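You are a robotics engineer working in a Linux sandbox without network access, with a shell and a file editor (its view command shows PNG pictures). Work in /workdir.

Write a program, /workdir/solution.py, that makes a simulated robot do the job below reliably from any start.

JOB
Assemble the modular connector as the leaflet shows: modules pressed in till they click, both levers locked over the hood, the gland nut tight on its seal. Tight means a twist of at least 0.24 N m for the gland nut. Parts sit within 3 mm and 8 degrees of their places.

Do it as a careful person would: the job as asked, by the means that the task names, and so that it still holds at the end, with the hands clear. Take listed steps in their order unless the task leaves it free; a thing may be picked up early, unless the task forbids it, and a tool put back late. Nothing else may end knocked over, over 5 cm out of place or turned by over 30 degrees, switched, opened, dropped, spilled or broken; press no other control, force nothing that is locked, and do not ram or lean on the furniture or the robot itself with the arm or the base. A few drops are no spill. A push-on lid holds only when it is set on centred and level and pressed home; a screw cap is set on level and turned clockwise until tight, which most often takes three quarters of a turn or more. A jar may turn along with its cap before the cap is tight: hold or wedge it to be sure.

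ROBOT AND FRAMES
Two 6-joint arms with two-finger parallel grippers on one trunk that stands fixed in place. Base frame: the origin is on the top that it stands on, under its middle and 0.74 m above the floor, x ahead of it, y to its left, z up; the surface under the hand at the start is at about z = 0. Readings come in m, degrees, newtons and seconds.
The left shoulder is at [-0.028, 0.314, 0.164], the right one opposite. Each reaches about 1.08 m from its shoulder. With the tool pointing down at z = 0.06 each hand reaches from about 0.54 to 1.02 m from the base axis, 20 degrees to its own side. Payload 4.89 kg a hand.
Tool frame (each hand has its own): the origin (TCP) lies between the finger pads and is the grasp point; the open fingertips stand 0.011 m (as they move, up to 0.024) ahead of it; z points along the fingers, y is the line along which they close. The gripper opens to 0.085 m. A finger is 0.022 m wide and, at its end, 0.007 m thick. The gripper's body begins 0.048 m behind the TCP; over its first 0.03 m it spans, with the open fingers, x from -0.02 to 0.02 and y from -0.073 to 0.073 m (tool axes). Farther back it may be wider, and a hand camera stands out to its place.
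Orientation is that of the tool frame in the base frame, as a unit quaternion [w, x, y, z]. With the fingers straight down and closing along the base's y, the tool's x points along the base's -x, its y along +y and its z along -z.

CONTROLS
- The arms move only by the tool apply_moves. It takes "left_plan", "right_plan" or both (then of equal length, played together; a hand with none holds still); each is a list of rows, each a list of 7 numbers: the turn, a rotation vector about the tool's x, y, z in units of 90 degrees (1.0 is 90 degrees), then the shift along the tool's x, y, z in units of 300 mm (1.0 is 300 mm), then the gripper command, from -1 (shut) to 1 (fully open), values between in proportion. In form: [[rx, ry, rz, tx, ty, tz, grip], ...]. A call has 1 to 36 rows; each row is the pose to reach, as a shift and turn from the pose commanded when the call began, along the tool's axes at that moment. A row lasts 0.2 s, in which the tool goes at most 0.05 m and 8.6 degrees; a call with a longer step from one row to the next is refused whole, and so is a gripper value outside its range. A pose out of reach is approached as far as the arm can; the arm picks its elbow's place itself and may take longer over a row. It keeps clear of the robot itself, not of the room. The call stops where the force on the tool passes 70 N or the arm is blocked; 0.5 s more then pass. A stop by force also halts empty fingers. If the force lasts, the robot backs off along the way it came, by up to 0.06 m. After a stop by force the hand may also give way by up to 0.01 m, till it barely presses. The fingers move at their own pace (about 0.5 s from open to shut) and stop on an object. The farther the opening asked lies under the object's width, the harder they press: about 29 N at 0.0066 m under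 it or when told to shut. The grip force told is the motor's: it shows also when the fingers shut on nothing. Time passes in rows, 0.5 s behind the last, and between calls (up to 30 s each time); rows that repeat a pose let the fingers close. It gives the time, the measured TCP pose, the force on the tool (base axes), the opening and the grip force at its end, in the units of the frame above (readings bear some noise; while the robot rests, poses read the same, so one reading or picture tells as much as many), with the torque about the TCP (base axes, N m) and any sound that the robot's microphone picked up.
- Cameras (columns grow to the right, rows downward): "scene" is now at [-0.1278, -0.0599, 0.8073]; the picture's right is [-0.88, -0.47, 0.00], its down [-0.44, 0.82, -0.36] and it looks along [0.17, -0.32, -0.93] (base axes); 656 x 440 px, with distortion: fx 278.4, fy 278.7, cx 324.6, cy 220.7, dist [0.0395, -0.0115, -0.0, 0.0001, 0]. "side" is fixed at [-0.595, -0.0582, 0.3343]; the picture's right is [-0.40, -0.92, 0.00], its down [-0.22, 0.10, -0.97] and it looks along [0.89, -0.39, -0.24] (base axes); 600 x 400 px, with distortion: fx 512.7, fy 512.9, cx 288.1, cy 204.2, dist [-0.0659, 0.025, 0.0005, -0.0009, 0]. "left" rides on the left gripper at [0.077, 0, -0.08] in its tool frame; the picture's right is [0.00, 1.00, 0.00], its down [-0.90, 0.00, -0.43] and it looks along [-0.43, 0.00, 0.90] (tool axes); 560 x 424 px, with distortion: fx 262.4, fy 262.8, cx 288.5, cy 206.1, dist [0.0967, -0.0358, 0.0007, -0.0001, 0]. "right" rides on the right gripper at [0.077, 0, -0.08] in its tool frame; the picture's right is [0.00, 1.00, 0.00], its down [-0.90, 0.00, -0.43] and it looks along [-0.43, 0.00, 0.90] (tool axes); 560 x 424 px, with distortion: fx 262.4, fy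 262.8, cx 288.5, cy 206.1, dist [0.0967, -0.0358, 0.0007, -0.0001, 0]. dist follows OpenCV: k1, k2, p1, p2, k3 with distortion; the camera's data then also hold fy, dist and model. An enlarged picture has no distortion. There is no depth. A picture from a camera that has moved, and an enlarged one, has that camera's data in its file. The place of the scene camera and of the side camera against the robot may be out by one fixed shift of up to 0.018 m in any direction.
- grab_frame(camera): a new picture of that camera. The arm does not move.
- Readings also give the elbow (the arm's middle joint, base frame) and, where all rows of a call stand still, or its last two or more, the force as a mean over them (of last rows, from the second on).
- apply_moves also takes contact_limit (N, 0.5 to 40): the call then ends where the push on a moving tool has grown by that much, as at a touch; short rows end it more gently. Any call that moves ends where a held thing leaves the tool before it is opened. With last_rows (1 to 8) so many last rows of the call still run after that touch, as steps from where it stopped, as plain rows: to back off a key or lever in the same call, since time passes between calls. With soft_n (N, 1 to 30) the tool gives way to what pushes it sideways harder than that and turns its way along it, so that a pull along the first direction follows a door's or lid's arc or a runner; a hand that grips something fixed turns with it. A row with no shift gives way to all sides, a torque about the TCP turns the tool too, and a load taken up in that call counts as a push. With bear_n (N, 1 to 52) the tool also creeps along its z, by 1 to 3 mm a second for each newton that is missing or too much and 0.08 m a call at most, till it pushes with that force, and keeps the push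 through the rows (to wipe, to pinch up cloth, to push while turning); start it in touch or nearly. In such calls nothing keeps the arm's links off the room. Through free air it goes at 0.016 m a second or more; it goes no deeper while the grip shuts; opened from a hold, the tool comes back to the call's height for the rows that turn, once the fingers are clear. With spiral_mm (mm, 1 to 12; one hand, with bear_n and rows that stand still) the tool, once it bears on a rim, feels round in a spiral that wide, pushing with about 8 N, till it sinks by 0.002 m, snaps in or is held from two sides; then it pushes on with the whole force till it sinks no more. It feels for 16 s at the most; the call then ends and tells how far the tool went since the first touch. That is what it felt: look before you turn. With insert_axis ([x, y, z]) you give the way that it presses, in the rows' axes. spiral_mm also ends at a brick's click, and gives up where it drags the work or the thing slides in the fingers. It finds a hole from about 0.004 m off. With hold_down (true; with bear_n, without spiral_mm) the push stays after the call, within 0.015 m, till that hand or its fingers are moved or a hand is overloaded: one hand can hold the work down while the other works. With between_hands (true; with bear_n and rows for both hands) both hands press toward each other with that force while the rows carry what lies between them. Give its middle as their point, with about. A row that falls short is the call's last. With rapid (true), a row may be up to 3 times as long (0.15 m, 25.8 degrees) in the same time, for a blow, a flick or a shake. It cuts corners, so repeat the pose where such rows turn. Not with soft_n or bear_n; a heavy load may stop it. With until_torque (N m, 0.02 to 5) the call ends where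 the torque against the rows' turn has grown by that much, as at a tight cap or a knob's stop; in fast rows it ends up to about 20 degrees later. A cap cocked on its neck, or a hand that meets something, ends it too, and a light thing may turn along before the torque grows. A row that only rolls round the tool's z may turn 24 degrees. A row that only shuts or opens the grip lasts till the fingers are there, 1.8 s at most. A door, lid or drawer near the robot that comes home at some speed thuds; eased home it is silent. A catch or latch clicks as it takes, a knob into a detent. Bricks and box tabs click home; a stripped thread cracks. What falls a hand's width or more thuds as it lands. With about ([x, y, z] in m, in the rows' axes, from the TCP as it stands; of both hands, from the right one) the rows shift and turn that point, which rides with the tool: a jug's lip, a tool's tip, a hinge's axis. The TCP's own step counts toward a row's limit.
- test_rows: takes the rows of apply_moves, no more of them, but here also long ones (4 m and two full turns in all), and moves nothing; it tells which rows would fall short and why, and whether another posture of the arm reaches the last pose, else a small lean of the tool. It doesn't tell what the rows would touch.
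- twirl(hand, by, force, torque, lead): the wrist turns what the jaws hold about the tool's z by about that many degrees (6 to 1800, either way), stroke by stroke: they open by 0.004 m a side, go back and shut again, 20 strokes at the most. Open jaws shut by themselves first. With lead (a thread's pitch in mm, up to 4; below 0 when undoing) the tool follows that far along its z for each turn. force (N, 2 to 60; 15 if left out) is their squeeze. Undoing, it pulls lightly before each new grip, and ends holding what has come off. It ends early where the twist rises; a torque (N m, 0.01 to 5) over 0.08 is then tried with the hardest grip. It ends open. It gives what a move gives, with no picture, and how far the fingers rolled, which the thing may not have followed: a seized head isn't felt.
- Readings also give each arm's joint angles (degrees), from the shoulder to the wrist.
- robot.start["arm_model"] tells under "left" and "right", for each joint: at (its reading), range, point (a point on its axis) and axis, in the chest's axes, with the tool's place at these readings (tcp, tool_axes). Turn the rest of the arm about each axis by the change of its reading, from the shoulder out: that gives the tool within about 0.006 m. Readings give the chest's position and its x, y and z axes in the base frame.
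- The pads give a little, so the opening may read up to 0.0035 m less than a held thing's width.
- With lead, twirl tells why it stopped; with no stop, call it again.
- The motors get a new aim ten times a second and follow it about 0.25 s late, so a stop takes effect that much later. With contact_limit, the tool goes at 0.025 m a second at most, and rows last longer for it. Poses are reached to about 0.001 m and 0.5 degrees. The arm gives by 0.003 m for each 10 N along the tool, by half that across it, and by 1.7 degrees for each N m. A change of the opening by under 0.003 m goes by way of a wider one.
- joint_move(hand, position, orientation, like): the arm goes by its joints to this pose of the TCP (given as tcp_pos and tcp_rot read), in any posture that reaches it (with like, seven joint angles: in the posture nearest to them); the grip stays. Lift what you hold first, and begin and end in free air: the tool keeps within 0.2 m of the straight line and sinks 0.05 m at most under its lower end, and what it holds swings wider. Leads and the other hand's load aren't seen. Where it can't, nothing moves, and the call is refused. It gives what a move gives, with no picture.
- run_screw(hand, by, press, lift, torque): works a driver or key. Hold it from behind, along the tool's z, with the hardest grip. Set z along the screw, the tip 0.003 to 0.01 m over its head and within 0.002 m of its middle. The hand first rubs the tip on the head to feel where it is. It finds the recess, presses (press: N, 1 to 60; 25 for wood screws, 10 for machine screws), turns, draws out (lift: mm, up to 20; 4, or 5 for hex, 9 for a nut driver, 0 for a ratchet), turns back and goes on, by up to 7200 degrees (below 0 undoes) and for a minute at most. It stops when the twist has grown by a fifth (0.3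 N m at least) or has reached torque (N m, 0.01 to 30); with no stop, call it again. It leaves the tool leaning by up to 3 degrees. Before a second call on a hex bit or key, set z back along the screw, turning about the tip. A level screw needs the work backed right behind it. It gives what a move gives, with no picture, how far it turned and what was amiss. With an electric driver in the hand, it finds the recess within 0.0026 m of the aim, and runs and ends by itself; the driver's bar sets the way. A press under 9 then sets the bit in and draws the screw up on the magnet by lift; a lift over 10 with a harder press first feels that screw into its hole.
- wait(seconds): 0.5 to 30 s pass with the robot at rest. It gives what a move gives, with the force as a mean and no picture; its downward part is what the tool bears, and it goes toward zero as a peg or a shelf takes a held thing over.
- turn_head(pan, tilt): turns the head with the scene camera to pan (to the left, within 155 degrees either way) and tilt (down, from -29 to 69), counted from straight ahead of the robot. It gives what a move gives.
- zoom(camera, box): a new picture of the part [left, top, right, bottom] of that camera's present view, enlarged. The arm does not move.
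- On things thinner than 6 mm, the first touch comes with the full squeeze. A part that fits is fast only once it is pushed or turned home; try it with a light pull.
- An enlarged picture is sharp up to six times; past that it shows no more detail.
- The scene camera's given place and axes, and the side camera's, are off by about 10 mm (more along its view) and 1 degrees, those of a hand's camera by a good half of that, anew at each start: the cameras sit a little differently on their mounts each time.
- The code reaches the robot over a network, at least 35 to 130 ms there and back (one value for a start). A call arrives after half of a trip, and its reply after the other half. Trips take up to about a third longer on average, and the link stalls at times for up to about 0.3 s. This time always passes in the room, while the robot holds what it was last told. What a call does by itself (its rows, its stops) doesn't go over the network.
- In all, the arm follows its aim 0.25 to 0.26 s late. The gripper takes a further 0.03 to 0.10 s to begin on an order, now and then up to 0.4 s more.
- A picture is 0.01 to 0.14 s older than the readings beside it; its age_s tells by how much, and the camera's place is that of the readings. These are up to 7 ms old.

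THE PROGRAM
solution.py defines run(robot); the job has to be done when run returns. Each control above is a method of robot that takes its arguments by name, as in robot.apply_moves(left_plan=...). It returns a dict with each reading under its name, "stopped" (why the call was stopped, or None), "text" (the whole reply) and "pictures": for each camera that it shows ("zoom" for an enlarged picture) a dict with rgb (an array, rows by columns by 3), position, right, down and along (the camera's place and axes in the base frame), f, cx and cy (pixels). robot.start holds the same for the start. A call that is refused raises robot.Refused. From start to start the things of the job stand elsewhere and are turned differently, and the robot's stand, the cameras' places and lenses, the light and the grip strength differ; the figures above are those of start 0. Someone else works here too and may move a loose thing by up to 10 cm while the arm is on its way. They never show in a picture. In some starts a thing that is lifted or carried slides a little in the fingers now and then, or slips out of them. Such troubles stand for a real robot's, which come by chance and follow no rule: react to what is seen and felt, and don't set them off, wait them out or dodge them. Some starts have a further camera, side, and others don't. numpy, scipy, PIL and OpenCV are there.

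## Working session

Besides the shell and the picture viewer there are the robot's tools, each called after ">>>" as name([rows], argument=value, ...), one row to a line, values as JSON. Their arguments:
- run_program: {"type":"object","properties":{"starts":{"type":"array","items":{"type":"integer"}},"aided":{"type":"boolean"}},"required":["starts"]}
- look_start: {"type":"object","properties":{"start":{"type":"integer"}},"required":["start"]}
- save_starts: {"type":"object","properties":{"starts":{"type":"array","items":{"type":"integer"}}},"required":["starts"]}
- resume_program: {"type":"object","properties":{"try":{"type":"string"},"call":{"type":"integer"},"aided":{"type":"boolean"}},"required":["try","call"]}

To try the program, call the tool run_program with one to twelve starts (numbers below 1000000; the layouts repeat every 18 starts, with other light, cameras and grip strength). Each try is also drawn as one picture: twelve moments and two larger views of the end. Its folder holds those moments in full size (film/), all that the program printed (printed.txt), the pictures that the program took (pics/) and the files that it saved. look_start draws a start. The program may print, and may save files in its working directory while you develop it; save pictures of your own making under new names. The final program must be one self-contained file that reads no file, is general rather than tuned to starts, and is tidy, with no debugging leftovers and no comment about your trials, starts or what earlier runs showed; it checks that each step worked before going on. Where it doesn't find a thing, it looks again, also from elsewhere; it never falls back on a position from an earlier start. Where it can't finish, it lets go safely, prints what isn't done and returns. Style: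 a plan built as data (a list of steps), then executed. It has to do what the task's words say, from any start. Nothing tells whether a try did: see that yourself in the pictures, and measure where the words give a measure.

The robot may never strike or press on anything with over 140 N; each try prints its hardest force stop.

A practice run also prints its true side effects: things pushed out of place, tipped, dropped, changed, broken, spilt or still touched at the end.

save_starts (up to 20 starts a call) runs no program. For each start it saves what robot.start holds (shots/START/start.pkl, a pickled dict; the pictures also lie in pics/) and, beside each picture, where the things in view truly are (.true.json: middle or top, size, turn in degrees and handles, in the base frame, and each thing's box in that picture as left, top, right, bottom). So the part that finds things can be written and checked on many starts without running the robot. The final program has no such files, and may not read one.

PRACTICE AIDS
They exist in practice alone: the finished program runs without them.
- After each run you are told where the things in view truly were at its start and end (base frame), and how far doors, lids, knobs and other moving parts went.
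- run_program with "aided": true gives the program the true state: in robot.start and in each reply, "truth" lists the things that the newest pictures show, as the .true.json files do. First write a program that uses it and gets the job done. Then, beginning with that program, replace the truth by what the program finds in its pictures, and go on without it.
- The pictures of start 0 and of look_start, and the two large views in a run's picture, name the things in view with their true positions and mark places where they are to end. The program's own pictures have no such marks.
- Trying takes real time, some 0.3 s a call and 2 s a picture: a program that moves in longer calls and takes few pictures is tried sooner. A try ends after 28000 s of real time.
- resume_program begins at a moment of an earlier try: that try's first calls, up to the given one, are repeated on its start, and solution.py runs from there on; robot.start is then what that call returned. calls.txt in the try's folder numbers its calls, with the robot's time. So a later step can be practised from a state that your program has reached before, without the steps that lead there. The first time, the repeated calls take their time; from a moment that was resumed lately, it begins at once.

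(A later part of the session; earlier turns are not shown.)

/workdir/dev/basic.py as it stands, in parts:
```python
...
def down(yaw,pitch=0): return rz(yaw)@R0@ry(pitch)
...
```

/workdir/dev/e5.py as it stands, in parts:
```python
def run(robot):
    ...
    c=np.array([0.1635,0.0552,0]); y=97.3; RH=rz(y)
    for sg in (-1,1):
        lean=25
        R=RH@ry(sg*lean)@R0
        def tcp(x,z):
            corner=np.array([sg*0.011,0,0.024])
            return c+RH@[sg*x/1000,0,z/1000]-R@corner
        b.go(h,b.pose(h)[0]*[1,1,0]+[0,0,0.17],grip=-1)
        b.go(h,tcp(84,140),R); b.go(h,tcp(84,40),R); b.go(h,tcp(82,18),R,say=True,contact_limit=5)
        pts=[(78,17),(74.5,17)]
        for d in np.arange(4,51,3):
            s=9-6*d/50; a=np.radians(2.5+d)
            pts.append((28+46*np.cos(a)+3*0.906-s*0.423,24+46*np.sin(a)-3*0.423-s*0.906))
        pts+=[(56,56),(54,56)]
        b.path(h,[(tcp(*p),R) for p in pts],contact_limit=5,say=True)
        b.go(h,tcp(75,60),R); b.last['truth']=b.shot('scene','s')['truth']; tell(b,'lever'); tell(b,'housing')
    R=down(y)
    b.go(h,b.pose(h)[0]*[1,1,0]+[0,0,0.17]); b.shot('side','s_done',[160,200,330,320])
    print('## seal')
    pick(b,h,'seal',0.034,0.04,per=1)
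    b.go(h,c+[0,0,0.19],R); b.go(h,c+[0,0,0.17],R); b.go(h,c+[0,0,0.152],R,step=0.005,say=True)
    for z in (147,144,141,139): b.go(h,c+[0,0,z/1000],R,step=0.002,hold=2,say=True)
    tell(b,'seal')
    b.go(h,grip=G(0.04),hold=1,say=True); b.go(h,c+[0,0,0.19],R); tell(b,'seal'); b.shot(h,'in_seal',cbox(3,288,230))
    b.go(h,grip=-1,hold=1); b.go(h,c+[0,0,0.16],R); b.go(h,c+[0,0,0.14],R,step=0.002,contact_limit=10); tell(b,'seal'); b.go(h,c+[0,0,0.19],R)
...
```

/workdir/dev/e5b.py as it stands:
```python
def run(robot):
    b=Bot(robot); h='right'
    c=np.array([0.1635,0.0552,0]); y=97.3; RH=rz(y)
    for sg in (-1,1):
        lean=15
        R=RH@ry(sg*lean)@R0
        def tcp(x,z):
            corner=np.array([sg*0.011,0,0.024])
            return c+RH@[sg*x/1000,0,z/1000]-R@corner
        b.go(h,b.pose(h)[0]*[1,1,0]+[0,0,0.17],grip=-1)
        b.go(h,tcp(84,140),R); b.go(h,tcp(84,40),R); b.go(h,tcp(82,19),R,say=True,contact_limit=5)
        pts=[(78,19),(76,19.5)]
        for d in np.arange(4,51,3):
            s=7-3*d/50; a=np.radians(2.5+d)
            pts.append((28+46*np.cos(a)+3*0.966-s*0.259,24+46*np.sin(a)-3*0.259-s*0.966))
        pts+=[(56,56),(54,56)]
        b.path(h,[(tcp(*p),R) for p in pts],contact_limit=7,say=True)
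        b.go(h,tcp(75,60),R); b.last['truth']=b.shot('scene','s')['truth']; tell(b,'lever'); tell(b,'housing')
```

```bash
cd /workdir; d=$(ls -d runs/*|tail -1); cat $d/log.txt | grep -v '^right\|^chest\|^left_[tcmgfe]' | sed 's/ None {}//; s/left //; s/the force on the tool changed.*tool got/TOUCH/'
python3 - <<'EOF'
s=open('dev/e5.py').read()
s=s[:s.index("    R=down(y)")]
s=s.replace('lean=25','lean=15').replace('tcp(82,18)','tcp(82,19)').replace('[(78,17),(74.5,17)]','[(78,19),(76,19.5)]').replace('s=9-6*d/50','s=7-3*d/50').replace('0.906','0.966').replace('0.423','0.259').replace('contact_limit=5,say','contact_limit=7,say')
open('dev/e5b.py','w').write(s)
EOF
cat dev/basic.py dev/e5b.py > solution.py
```

```text
227.1 [0.1629, 0.0566, 0.1352] err [-0.   0.2 -8.2] F [-0.4, 0.8, 4.9] M [0.02, 0.03, -0.05] w 0.0348 26.1
   TRUTH gland nut [0.163, 0.055, 0.119] -68.0 0 [0.107, 0.13] None
228.7 [0.1629, 0.0566, 0.1351] err [ 0.   0.  -0.1] F [-0.4, 0.7, 0.9] M [-0.02, -0.01, -0.01] w 0.046 0.2
   TRUTH gland nut [0.163, 0.055, 0.119] -68.0 0 [0.107, 0.13] None
t: 228.7
left_joint angles: [53.3, -11.1, 0.0, 132.5, 121.4, 89.9, -19.8]
joints allow a turn about the tool's z of: [150.0, -190.0]
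head pan, tilt: [27.8, 66.3]
stops so far: 1, the hardest at 70 N
233.1 [0.1642, 0.055, 0.138] err [ 0.5 -0.2 -2. ] F [-0.2, 0.1, -0.3] M [0.0, -0.03, 0.01] w 0.046 0.0
234.8 [0.1641, 0.0549, 0.1381] err [-0.1 -0.1 -0. ] F [-1.8, 0.4, 0.3] M [-0.03, 0.05, 0.04] w 0.0301 26.3
236.9 [0.164, 0.0548, 0.1379] err None F [0.0, 0.8, 3.3] M [0.0, 0.04, 0.0] w 0.0301 27.2
   TRUTH gland nut [0.164, 0.055, 0.118] -133.0 0 [0.107, 0.129] None
238.9 [0.164, 0.0549, 0.1376] err None F [-1.8, 1.2, 7.8] M [0.05, 0.01, 0.04] w 0.0301 26.9
   TRUTH gland nut [0.164, 0.055, 0.118] 166.0 0 [0.107, 0.129] None
240.9 [0.1642, 0.0551, 0.1373] err None F [-1.3, 0.4, 3.5] M [0.01, -0.04, 0.01] w 0.0301 26.9
   TRUTH gland nut [0.164, 0.055, 0.118] 107.0 0 [0.106, 0.129] None
242.9 [0.1642, 0.0551, 0.137] err None F [-1.1, 1.1, 2.8] M [-0.01, 0.03, 0.03] w 0.0301 26.4
   TRUTH gland nut [0.164, 0.055, 0.117] 47.0 0 [0.106, 0.129] None
244.9 [0.1642, 0.0551, 0.1368] err None F [-1.3, 0.4, 6.8] M [0.02, 0.05, 0.01] w 0.0301 26.6
   TRUTH gland nut [0.164, 0.055, 0.117] -14.0 0 [0.106, 0.128] None
255.4 [0.1641, 0.0555, 0.1373] err [0.4 0.3 0.5] F [0.0, -0.7, 0.7] M [0.02, -0.02, 0.01] w 0.0459 0.1
256.6 [0.164, 0.0556, 0.1376] err [0.1 0.3 0.6] F [0.0, 0.2, 0.0] M [-0.01, -0.03, -0.02] w 0.0305 26.5
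258.6 [0.1644, 0.0552, 0.1373] err None F [-0.3, 1.1, 3.0] M [0.02, 0.02, 0.02] w 0.0305 26.9
   TRUTH gland nut [0.164, 0.055, 0.117] -73.0 0 [0.106, 0.128] None
260.6 [0.1641, 0.0551, 0.1371] err None F [-0.5, 0.3, 3.8] M [0.01, 0.01, 0.03] w 0.0305 26.3
   TRUTH gland nut [0.164, 0.055, 0.117] -134.0 0 [0.105, 0.128] None
262.6 [0.1639, 0.055, 0.1369] err None F [-1.6, 1.0, 5.1] M [0.0, 0.0, 0.01] w 0.0305 26.9
   TRUTH gland nut [0.164, 0.055, 0.117] 167.0 0 [0.105, 0.128] None
264.6 [0.1637, 0.0555, 0.1364] err None F [-1.1, -1.3, 3.6] M [0.05, 0.11, 0.07] w 0.0305 26.4
   TRUTH gland nut [0.164, 0.056, 0.116] 106.0 0 [0.105, 0.128] None
266.6 [0.1638, 0.0553, 0.1361] err None F [-2.5, 2.2, 7.0] M [-0.05, -0.04, 0.02] w 0.0305 26.9
   TRUTH gland nut [0.164, 0.055, 0.116] 46.0 0 [0.105, 0.127] None
277.0 [0.1639, 0.0551, 0.1364] err [ 0.2 -0.1  0.3] F [-0.4, 0.4, -0.1] M [0.05, -0.02, -0.01] w 0.0458 0.1
278.3 [0.1638, 0.0551, 0.1367] err [ 0.  -0.1  0.5] F [-0.7, -0.4, 0.5] M [-0.02, 0.01, -0.01] w 0.0305 26.9
280.3 [0.1638, 0.055, 0.1365] err None F [-0.7, 1.4, 5.7] M [0.05, 0.03, 0.03] w 0.0305 26.8
   TRUTH gland nut [0.164, 0.055, 0.116] -14.0 0 [0.104, 0.127] None
282.3 [0.1638, 0.0549, 0.1362] err None F [-0.3, 1.3, 5.9] M [0.03, 0.03, 0.03] w 0.0305 26.9
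   TRUTH gland nut [0.164, 0.055, 0.115] -74.0 0 [0.104, 0.127] None
284.3 [0.1637, 0.0549, 0.136] err None F [-1.4, 0.7, 6.4] M [-0.02, 0.02, 0.02] w 0.0305 27.2
   TRUTH gland nut [0.164, 0.055, 0.115] -134.0 0 [0.104, 0.126] None
286.4 [0.1639, 0.0549, 0.1357] err None F [-0.3, 0.5, 3.7] M [0.0, 0.01, 0.04] w 0.0305 26.6
   TRUTH gland nut [0.164, 0.055, 0.115] 166.0 0 [0.104, 0.126] None
288.4 [0.164, 0.055, 0.1355] err None F [-1.3, 2.3, 6.3] M [0.01, 0.04, 0.04] w 0.0305 26.8
   TRUTH gland nut [0.164, 0.055, 0.115] 106.0 0 [0.103, 0.126] None
298.9 [0.1642, 0.0544, 0.136] err [ 0.5 -0.8  0.5] F [0.8, -0.2, -0.4] M [0.02, -0.02, 0.02] w 0.046 0.1
300.1 [0.164, 0.0545, 0.136] err [ 0.1 -0.3  0.3] F [-1.9, 1.7, 0.2] M [0.01, 0.03, 0.0] w 0.0305 27.2
302.1 [0.1637, 0.0547, 0.1358] err None F [-3.6, 2.5, 6.0] M [-0.1, 0.1, 0.03] w 0.0305 26.9
   TRUTH gland nut [0.164, 0.055, 0.114] 46.0 0 [0.103, 0.126] None
304.1 [0.1639, 0.0548, 0.1357] err None F [-3.0, 5.2, 6.3] M [-0.05, 0.09, 0.01] w 0.0305 27.1
   TRUTH gland nut [0.164, 0.055, 0.114] -13.0 0 [0.103, 0.126] None
306.1 [0.1644, 0.0549, 0.1355] err None F [-3.0, 5.6, 7.1] M [-0.04, 0.04, 0.05] w 0.0305 26.3
   TRUTH gland nut [0.164, 0.055, 0.114] -74.0 0 [0.103, 0.126] None
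307.3 [0.1642, 0.0554, 0.1353] err None F [-0.2, 1.0, 1.5] M [0.0, -0.07, -0.26] w 0.0305 27.1 stopped in row 3 (left hand): the torque grew by the amount asked; the commanded pose is now the measured one {}
   TRUTH gland nut [0.164, 0.055, 0.114] -89.0 0 [0.103, 0.125] None
308.9 [0.1644, 0.055, 0.1355] err None F [-1.8, 2.0, 0.9] M [0.0, 0.07, 0.27] w 0.0305 27.0
   TRUTH gland nut [0.164, 0.055, 0.114] -91.0 0 [0.103, 0.126] None
   TRUTH connector housing [0.164, 0.055, 0.024] 97.0 0 [0.0, 0.047] None
311.3 [0.1644, 0.0551, 0.1355] err None F [-0.1, -0.2, -0.1] M [0.01, -0.02, 0.29] w 0.0305 26.6
   TRUTH gland nut [0.164, 0.055, 0.114] -94.0 0 [0.103, 0.126] None
   TRUTH connector housing [0.164, 0.055, 0.024] 97.0 0 [0.0, 0.047] None
312.9 [0.1644, 0.0553, 0.1358] err None F [-0.7, -2.0, 0.2] M [-0.05, 0.01, 0.53] w 0.0307 26.6
   TRUTH gland nut [0.164, 0.055, 0.115] -96.0 0 [0.103, 0.126] None
   TRUTH connector housing [0.164, 0.055, 0.024] 97.0 0 [0.0, 0.047] None
314.5 [0.1642, 0.0552, 0.1358] err None F [-0.5, -0.3, -0.9] M [-0.02, 0.01, 0.44] w 0.0312 26.3
   TRUTH gland nut [0.164, 0.055, 0.115] -97.0 0 [0.103, 0.126] None
   TRUTH connector housing [0.164, 0.055, 0.024] 97.0 0 [0.0, 0.047] None
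316.1 [0.1644, 0.0553, 0.1359] err None F [-0.2, -1.0, 0.2] M [-0.02, 0.01, 0.48] w 0.0318 27.0
   TRUTH gland nut [0.164, 0.055, 0.115] -98.0 0 [0.103, 0.126] None
   TRUTH connector housing [0.164, 0.055, 0.024] 97.0 0 [0.0, 0.047] None
317.7 [0.1647, 0.0555, 0.136] err None F [0.9, -0.2, 0.3] M [-0.01, 0.0, 0.5] w 0.0321 26.6
   TRUTH gland nut [0.164, 0.055, 0.115] -99.0 0 [0.103, 0.126] None
   TRUTH connector housing [0.164, 0.055, 0.024] 97.0 0 [0.0, 0.047] None
   TRUTH gland seal [0.164, 0.055, 0.112] 61.0 0 [0.102, 0.123] None
```

>>> resume_program(try="009_start17", call=91, aided=true)

```text
start 17: the program ran to its end; ended at 168 s after 14 calls; force stops 0; side effects: none; picture: runs/013_start17/film.png
truly, at the start (base frame, m): connector housing middle [0.164, 0.055, 0.024], turned 97.0 degrees; connector hood middle [0.252, 0.278, 0.037], turned -86.0 degrees; gland seal middle [0.132, 0.291, 0.011], turned 40.0 degrees; grey power module middle [0.343, -0.103, 0.021], turned 72.0 degrees; orange signal module middle [0.316, -0.055, 0.021], turned 131.0 degrees; green data module middle [0.314, 0.151, 0.021], turned 115.0 degrees; blue air module middle [0.273, -0.209, 0.021], turned 88.0 degrees; gland nut middle [0.002, 0.144, 0.011], turned -73.0 degrees; module board middle [0.18, -0.17, 0.009], turned 90.0 degrees
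truly, at the end (base frame, m): connector housing middle [0.164, 0.055, 0.024], turned 97.0 degrees; connector hood middle [0.164, 0.055, 0.077], turned -83.0 degrees; gland seal middle [0.132, 0.291, 0.011], turned 40.0 degrees; gland nut middle [0.002, 0.144, 0.011], turned -73.0 degrees; right locking lever middle [0.158, 0.101, 0.049], turned to 0.0 degrees (shut 0.0, open 50.0); left locking lever middle [0.17, 0.009, 0.049], turned to 0.0 degrees (shut 0.0, open 50.0); module board middle [0.18, -0.17, 0.009], turned 90.0 degrees; leaflet middle [-0.168, -0.063, 0.133], turned 89.0 degrees
truly, parts that move: right locking lever turns from 0 (shut) to 50 (open) degrees: 50 at the start, -0 to 50 on the way, 0 at the end; left locking lever turns from 0 (shut) to 50 (open) degrees: 50 at the start, -0 to 50 on the way, 0 at the end
```

```bash
cd /workdir; d=$(ls -d runs/*|tail -1); cat $d/log.txt | sed 's/ None {}//; s/left //; s/the force on the tool changed.*tool got/TOUCH/'
```

```text
148.9 right [0.1756, -0.0431, 0.038] err [-0.5 -0.3 -1.3] F [-0.1, -0.2, -0.1] M [0.01, 0.0, 0.02] w 0.0 21.9
153.7 right [0.1722, -0.0188, 0.0739] err [-0.3 -3.7 -2.4] F [-0.4, -1.4, 0.2] M [0.02, -0.02, 0.01] w 0.0 17.4 stopped in row 20 (right hand): TOUCH {}
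   TRUTH locking lever [0.17, 0.009, 0.049] None None None 0.0
   TRUTH right locking lever [0.156, 0.114, 0.026] None None None 50.0
   TRUTH connector housing [0.164, 0.055, 0.024] 97.0 0 [0.0, 0.047] None
162.0 right [0.1506, 0.1523, 0.0403] err [-0.3 -0.9  1. ] F [-0.3, 0.0, 0.2] M [0.02, 0.03, -0.01] w 0.0 21.8
166.7 right [0.1542, 0.1293, 0.0747] err [-0.3  3.8 -1.6] F [0.0, 1.2, 0.5] M [0.06, 0.02, 0.02] w 0.0 16.5 stopped in row 20 (right hand): TOUCH {}
   TRUTH right locking lever [0.158, 0.101, 0.049] None None None 0.0
   TRUTH locking lever [0.17, 0.009, 0.049] None None None 0.0
   TRUTH connector housing [0.164, 0.055, 0.024] 97.0 0 [0.0, 0.047] None
```

```bash
cd /workdir; ls; ls dev tmp runs shots; cat dev/basic.py
```

```text
dev
pics
runs
shots
solution.py
start0
tmp
dev:
basic.py
e1.py
e2.py
e3.py
e4.py
e5.py
e5b.py
e6.py
meas.py

runs:
002_start14
004_start12
005_start17
006_start17
007_start17
008_start17
009_start17
010_start17
011_start17
012_start17
013_start17

shots:
0
1
10
1001
11
12
14
15
16
17
18
19
2
20
23
27
29
3
30
31
33
36
37
4
49
5
6
67
7
8
9

tmp:
a.jpg
b.jpg
lay.py
leaf.jpg
m1.py
m2.py
m3.py
m4.py
mont.py
scene_0.jpg
scene_1.jpg
side_0.jpg
side_1.jpg
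import numpy as np, cv2, pickle
from scipy.spatial.transform import Rotation as Rot
R0=np.diag([-1.,1,-1])
def rx(d): return Rot.from_euler('x',d,degrees=True).as_matrix()
def ry(d): return Rot.from_euler('y',d,degrees=True).as_matrix()
def rz(d): return Rot.from_euler('z',d,degrees=True).as_matrix()
def q2R(q): return Rot.from_quat([q[1],q[2],q[3],q[0]]).as_matrix()
def down(yaw,pitch=0): return rz(yaw)@R0@ry(pitch)
class Bot:
    def __init__(s,robot):
        s.r=robot; s.last=robot.start; s.grip={h:min(1,robot.start[h+'_grip_width']/0.0425-1) if robot.start[h+'_finger_force']<3 else -1 for h in('left','right')}; s.shots=[]
    def pose(s,h): return np.array(s.last[h+'_tcp_pos']),q2R(s.last[h+'_tcp_rot'])
    def path(s,h,poses,grip=None,hold=0,say=False,**kw):
        if not hasattr(s,'cmd'): s.cmd={}
        if h not in s.cmd: s.cmd[h]=[*s.pose(h),4.]
        p0,R_0,var=s.cmd[h]
        if grip is not None: s.grip[h]=grip
        rows=[list(np.degrees(Rot.from_matrix(R_0.T@R).as_rotvec()).round(6)/90)+list(R_0.T@(p-p0)/0.3)+[s.grip[h]] for p,R in poses]
        rows+=[rows[-1]]*hold
        s.last=s.r.apply_moves(**{h+'_plan':rows},**kw)
        p,R=poses[-1]; pm,Rm=s.pose(h)
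        if s.last['stopped'] or 'bear_n' in kw or 'soft_n' in kw or np.linalg.norm(pm-p)>0.012: s.cmd[h]=[pm,Rm,4.]
        elif np.linalg.norm(p-p0)>1e-5 and np.linalg.norm(s.last[h+'_contact_force'])<2.5:
            var+=(np.linalg.norm(p-p0)*3)**2; k=var/(var+0.25)
            s.cmd[h]=[p+k*(pm-p),R@Rot.from_rotvec(0.5*Rot.from_matrix(R.T@Rm).as_rotvec()).as_matrix(),var*(1-k)]
        else: s.cmd[h]=[p,R,var]
        if say or s.last['stopped']: s.say(h,p)
        return s.last
    def go(s,h,p=None,R=None,step=0.04,**kw):
        p0,R_0=s.cmd[h][:2] if h in getattr(s,'cmd',{}) else s.pose(h)
        p=p0 if p is None else np.array(p,float); R=R_0 if R is None else R
        d=p-p0; w=Rot.from_matrix(R_0.T@R).as_rotvec()
        n=int(max(1,np.ceil(np.linalg.norm(d)/step),np.ceil(np.degrees(np.linalg.norm(w))/8)))
        ts=list(np.arange(1,n+1)/n); L=np.linalg.norm(d)
        if L/n>0.01: ts=ts[:-1]+[1-0.005/L,1-0.001/L,1]
        return s.path(h,[(p0+d*t,R_0@Rot.from_rotvec(w*t).as_matrix()) for t in ts],**kw)
    def say(s,h,p=None):
        L=s.last
        ex={k:v for k,v in L.items() if not k.startswith(('left','right','chest','head','stop')) and k not in('text','pictures','truth','t','stopped')}
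        print(L['t'],h,L[h+'_tcp_pos'],'err',None if p is None else np.round((s.pose(h)[0]-p)*1000,1),'F',L[h+'_contact_force'],'M',L[h+'_moment'],'w',L[h+'_grip_width'],L[h+'_finger_force'],L['stopped'],ex)
    def shot(s,cam,name,box=None):
        r=s.r.zoom(camera=cam,box=[float(b) for b in box]) if box is not None else s.r.grab_frame(camera=cam)
        p=dict(list(r['pictures'].values())[0]); p['cam']=cam; p['box']=box
        p['read']={k:v for k,v in s.last.items() if k not in('pictures','text')}; p['truth']=r.get('truth')
        cv2.imwrite(name+'.png',p['rgb'][:,:,::-1]); pickle.dump(p,open(name+'.pkl','wb'))
        return p
    def aim(s,h,target,yaw,elev,dist):
        R=down(yaw,-(90-elev-25.46))
        along=R@np.array([-0.43,0,0.9029])
        return np.array(target)-dist*along-R@np.array([0.077,0,-0.08]),R
def cbox(z,cx=280,cy=212): return [cx-280/z,cy-212/z,cx+280/z,cy+212/z]
def T(truth,n): return [t for t in truth if n in t['name']][0]
import sys
sys.stdout=open('log.txt','w',buffering=1)

def park_left(b):
    for a in [0,60,120,160]:
        b.go('left',[0.06+0.45*np.cos(np.radians(a-17)),0.42+0.45*np.sin(np.radians(a-17)),0.35],down(a))
def G(w): return w/0.0425-1
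def near(y,ref,per=180): return ref+(y-ref+per/2)%per-per/2
def tell(b,n):
  for t in b.last['truth']:
    if n in t['name']: print('   TRUTH',t['name'],t['centre'],t.get('yaw'),t.get('tilt'),t.get('foot_top_z'),t.get('now'))
def pick(b,h,n,z,w,per=180,grip=-1):
    t=T(b.last['truth'],n); c=np.array(t['centre']); R=down(near(t['yaw'],80,per))
    b.go(h,[c[0],c[1],0.17],R,grip=G(w))
    t=T(b.last['truth'],n); c=np.array(t['centre']); R=down(near(t['yaw'],80,per))
    b.go(h,[c[0],c[1],z+0.04],R); b.go(h,[c[0],c[1],z],R,step=0.015,say=True)
    b.go(h,grip=grip,hold=2,say=True); tell(b,n)
    b.go(h,[c[0],c[1],0.19],R); b.shot(h,'held_'+n,cbox(2,288,280))
```

```bash
cd /workdir; cat tmp/lay.py; cat tmp/mont.py; python3 tmp/lay.py 0 1 2 3 4 5 6 7 8 9 10 11 12 31 14 15 16 17
```

```text
import pickle,json,glob,os,sys
def things(i):
    th={}
    for f in glob.glob(f'/workdir/shots/{i}/pics/*.true.json'):
        for t in json.load(open(f))['things']: th[t['name']]=t
    return th
if __name__=='__main__':
  for i in map(int,sys.argv[1:]):
    if not os.path.exists(f'shots/{i}/start.pkl'): continue
    s=pickle.load(open(f'shots/{i}/start.pkl','rb'))
    print('==',i,i%18, s['left_tcp_pos'], s['right_tcp_pos'], list(s['pictures']),s['pictures']['left']['f'],s['pictures']['left']['cx'],s['pictures']['left']['dist'])
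    print('  ','; '.join(f"{n.split()[0][:5] if 'module' in n else n.split()[-1]} {t['centre'][0]},{t['centre'][1]} {t['yaw']:.0f} t{t['tilt']}" for n,t in things(i).items() if 'yaw' in t))
import sys,cv2,numpy as np,os
# mont.py out cols scale files...
out,cols,sc=sys.argv[1],int(sys.argv[2]),float(sys.argv[3])
ims=[]
for f in sys.argv[4:]:
    im=cv2.imread(f)
    if not ims: H,W=int(im.shape[0]*sc),int(im.shape[1]*sc)
    im=cv2.resize(im,(W,H),interpolation=cv2.INTER_AREA)
    g=float(os.environ.get('GAMMA',1)); im=(255*(im/255.)**g).astype(np.uint8)
    cv2.putText(im,os.path.basename(f)[:-4],(4,14),0,0.45,(0,255,255),1); ims.append(im)
while len(ims)%cols: ims.append(ims[0]*0)
cv2.imwrite('/workdir/tmp/'+out+'.jpg',np.vstack([np.hstack(ims[i:i+cols]) for i in range(0,len(ims),cols)]),[1,90])
== 0 0 [0.4661, -0.0894, 0.3273] [0.301, -0.7742, 0.2445] ['scene', 'right', 'left', 'side'] 262.4 288.5 [ 0.0967 -0.0358  0.0007 -0.0001  0.    ]
   housing 0.205,-0.29 -45 t0; hood 0.396,-0.389 -142 t0; seal 0.26,-0.583 -137 t0; grey 0.175,-0.149 -45 t0; orang 0.159,-0.092 76 t0; green -0.02,-0.081 -124 t0; blue 0.028,-0.264 -86 t17; nut 0.301,-0.426 -110 t0; leaflet 0.426,-0.093 -37 t0
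== 1 1 [0.3034, 0.7763, 0.2653] [0.5608, 0.0081, 0.3079] ['scene', 'right', 'left', 'side'] 262.4 288.5 [ 0.0967 -0.0358  0.0007 -0.0001  0.    ]
   housing 0.205,0.29 -135 t0; hood 0.161,0.088 -158 t0; seal 0.087,0.154 -37 t0; grey 0.335,0.357 -15 t90; orang 0.337,0.285 68 t0; green 0.29,0.376 -119 t0; blue 0.341,0.509 -101 t90; nut 0.273,0.208 63 t0; leaflet 0.419,0.061 -130 t0; modul 0.382,0.447 -164 t0
== 2 2 [0.4683, 0.5402, 0.3106] [0.4708, 0.0593, 0.2439] ['scene', 'right', 'left', 'side'] 262.4 288.5 [ 0.0967 -0.0358  0.0007 -0.0001  0.    ]
   housing 0.162,0.201 -90 t0; hood 0.255,0.001 -21 t0; seal 0.044,0.201 153 t0; grey 0.273,0.16 -25 t0; orang 0.342,0.386 -58 t0; green 0.271,0.318 -35 t0; blue 0.27,0.381 -58 t0; nut 0.08,0.064 134 t0; leaflet 0.501,0.29 -85 t0; modul 0.17,0.42 -90 t0
== 3 3 [0.4021, 0.4831, 0.2531] [0.4674, 0.0834, 0.3348] ['scene', 'right', 'left', 'side'] 262.4 288.5 [ 0.0967 -0.0358  0.0007 -0.0001  0.    ]
   housing 0.204,0.308 -133 t0; hood 0.059,0.15 -47 t0; seal 0.018,0.243 -83 t0; grey 0.541,0.496 8 t0; orang 0.519,0.371 -78 t0; green 0.246,0.168 32 t0; blue 0.345,0.285 -19 t0; nut 0.188,0.042 -93 t0; modul 0.346,0.46 -135 t0; leaflet 0.433,0.062 -134 t0
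== 4 4 [0.4146, 0.501, 0.2923] [0.4652, 0.0924, 0.2679] ['scene', 'right', 'left', 'side'] 262.4 288.5 [ 0.0967 -0.0358  0.0007 -0.0001  0.    ]
   housing 0.135,0.238 -134 t0; hood -0.073,0.144 56 t0; seal 0.086,0.045 120 t0; grey 0.217,0.349 -154 t0; orang 0.515,0.418 127 t0; green 0.288,0.491 -158 t0; blue 0.281,0.292 -136 t0; nut 0.21,0.111 105 t0; leaflet 0.466,0.066 -136 t0; modul 0.311,0.424 -135 t0
== 5 5 [0.4066, 0.5204, 0.3055] [0.3809, 0.0751, 0.3521] ['scene', 'right', 'left', 'side'] 262.4 288.5 [ 0.0967 -0.0358  0.0007 -0.0001  0.    ]
   housing 0.215,0.264 -132 t0; hood 0.117,0.121 28 t0; seal 0.211,0.097 -38 t0; grey 0.537,0.464 13 t0; orang 0.362,0.594 0 t90; green 0.339,0.33 -142 t0; blue 0.485,0.582 26 t0; nut 0.039,0.282 -79 t0; leaflet 0.473,0.158 -130 t0; modul 0.313,0.476 -145 t0
== 6 6 [0.5464, 0.1281, 0.336] [0.6595, -0.4186, 0.2749] ['scene', 'right', 'left', 'side'] 262.4 288.5 [ 0.0967 -0.0358  0.0007 -0.0001  0.    ]
   housing 0.16,0.05 90 t0; hood 0.086,0.212 -15 t0; seal 0.074,0.081 -174 t0; grey 0.268,0.131 130 t0; orang 0.085,-0.266 105 t0; green -0.025,-0.157 144 t0; blue 0.065,-0.061 -139 t0; nut 0.222,0.222 -132 t0
== 7 7 [0.3833, -0.0631, 0.3508] [0.312, -0.784, 0.3454] ['scene', 'right', 'left', 'side'] 262.4 288.5 [ 0.0967 -0.0358  0.0007 -0.0001  0.    ]
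   housing 0.2,-0.313 -34 t0; hood 0.22,-0.542 132 t0; seal 0.214,-0.147 -131 t0; grey -0.155,-0.239 106 t0; orang 0.231,-0.188 93 t0; green 0.15,-0.111 -35 t0; blue 0.045,-0.263 17 t0; nut 0.357,-0.357 33 t0; leaflet 0.428,-0.17 -42 t0
== 8 8 [0.6193, 0.2669, 0.2941] [0.5739, -0.2106, 0.3142] ['scene', 'right', 'left', 'side'] 262.4 288.5 [ 0.0967 -0.0358  0.0007 -0.0001  0.    ]
   housing 0.183,0.045 99 t0; hood 0.034,0.1 -18 t0; seal 0.105,0.183 37 t0; grey 0.353,-0.053 -133 t0; orang 0.366,-0.164 56 t0; green 0.252,-0.287 89 t0; blue 0.336,0.003 167 t0; nut 0.38,0.243 -173 t0
== 9 9 [0.4743, -0.0234, 0.2978] [0.3104, -0.7825, 0.3498] ['scene', 'right', 'left', 'side'] 262.4 288.5 [ 0.0967 -0.0358  0.0007 -0.0001  0.    ]
   housing 0.231,-0.313 -36 t0; hood 0.389,-0.468 25 t0; seal 0.301,-0.428 -150 t0; grey -0.045,-0.281 36 t0; orang 0.114,-0.111 1 t0; green -0.053,-0.355 -51 t90; blue 0.116,0.007 -31 t0; nut 0.157,-0.523 -15 t0; leaflet 0.355,-0.117 -43 t0
== 10 10 [0.2989, 0.7728, 0.3199] [0.4745, 0.0115, 0.2998] ['scene', 'right', 'left', 'side'] 262.4 288.5 [ 0.0967 -0.0358  0.0007 -0.0001  0.    ]
   housing 0.199,0.314 -129 t0; hood 0.228,0.168 -150 t0; seal 0.202,0.022 -53 t0; grey 0.26,0.475 -147 t0; orang 0.471,0.468 12 t0; green 0.565,0.464 118 t0; blue 0.388,0.232 13 t0; nut -0.035,0.249 173 t0; leaflet 0.4,0.03 -136 t0; modul 0.346,0.46 -135 t0
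== 11 11 [0.2887, 0.7653, 0.3034] [0.4743, 0.0139, 0.2702] ['scene', 'right', 'left', 'side'] 262.4 288.5 [ 0.0967 -0.0358  0.0007 -0.0001  0.    ]
   housing 0.205,0.29 -135 t0; hood 0.123,0.089 -134 t0; seal 0.354,0.309 5 t0; grey 0.345,0.61 -92 t0; orang 0.437,0.421 -47 t90; green 0.069,0.297 -115 t90; blue 0.231,0.446 3 t0; nut 0.247,0.196 136 t0; leaflet 0.42,0.038 -144 t0; modul 0.361,0.445 -142 t0
== 12 12 [0.5048, 0.2449, 0.341] [0.6059, -0.2594, 0.3189] ['scene', 'right', 'left', 'side'] 262.4 288.5 [ 0.0967 -0.0358  0.0007 -0.0001  0.    ]
   housing 0.159,0.055 93 t0; hood 0.024,0.23 -82 t0; seal 0.283,0.169 -109 t0; grey 0.07,-0.092 45 t0; orang 0.267,-0.165 -166 t90; green 0.366,-0.025 -33 t0; blue 0.179,-0.131 116 t0; nut 0.27,-0.009 17 t0
== 31 13 [0.441, 0.474, 0.2801] [0.3848, 0.0535, 0.3424] ['scene', 'right', 'left', 'side'] 262.4 288.5 [ 0.0967 -0.0358  0.0007 -0.0001  0.    ]
   housing 0.215,0.271 -147 t0; hood -0.001,0.264 -40 t0; seal 0.185,0.087 125 t0; grey 0.36,0.312 33 t0; orang 0.442,0.422 69 t90; green 0.316,0.496 -88 t0; blue 0.346,0.589 27 t0; nut 0.082,0.116 -108 t0; leaflet 0.389,0.069 -135 t0; modul 0.38,0.453 -135 t0
== 14 14 [0.4165, 0.4989, 0.3218] [0.3876, 0.0276, 0.3226] ['scene', 'right', 'left', 'side'] 262.4 288.5 [ 0.0967 -0.0358  0.0007 -0.0001  0.    ]
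   housing 0.195,0.192 -90 t0; hood 0.163,-0.12 122 t0; seal 0.078,0.155 -123 t0; grey 0.229,0.426 145 t0; orang 0.275,0.515 108 t0; green 0.291,0.209 -13 t0; blue 0.093,0.272 -6 t0; nut 0.01,0.093 28 t0; leaflet 0.469,0.321 -77 t0; modul 0.17,0.42 -90 t0
== 15 15 [0.3656, 0.5357, 0.2489] [0.4744, 0.0175, 0.2642] ['scene', 'right', 'left', 'side'] 262.4 288.5 [ 0.0967 -0.0358  0.0007 -0.0001  0.    ]
   housing 0.114,0.188 94 t0; hood 0.249,0.31 -7 t0; seal 0.237,0.219 78 t0; grey 0.253,0.145 -83 t0; orang 0.19,-0.154 -179 t0; green -0.014,0.117 122 t0; blue 0.283,0.086 -11 t90; nut -0.057,0.214 55 t0; modul 0.258,-0.025 85 t0
== 16 16 [0.311, 0.7833, 0.2543] [0.5605, 0.0247, 0.2651] ['scene', 'right', 'left', 'side'] 262.4 288.5 [ 0.0967 -0.0358  0.0007 -0.0001  0.    ]
   housing 0.101,0.204 -133 t0; hood 0.268,0.195 -125 t0; grey 0.161,0.534 -68 t0; orang 0.334,0.325 43 t0; green 0.195,0.296 -144 t0; blue 0.373,0.38 -125 t0; nut -0.024,0.286 9 t0; leaflet 0.364,0.034 -128 t0
== 17 17 [0.588, 0.2976, 0.3244] [0.5503, -0.1101, 0.2499] ['scene', 'right', 'left', 'side'] 262.4 288.5 [ 0.0967 -0.0358  0.0007 -0.0001  0.    ]
   housing 0.164,0.055 97 t0; hood 0.252,0.278 -86 t0; seal 0.132,0.291 40 t0; grey 0.343,-0.103 72 t0; orang 0.316,-0.055 131 t0; green 0.314,0.151 115 t0; blue 0.273,-0.209 88 t0; nut 0.002,0.144 -73 t0; modul 0.18,-0.17 90 t0
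```

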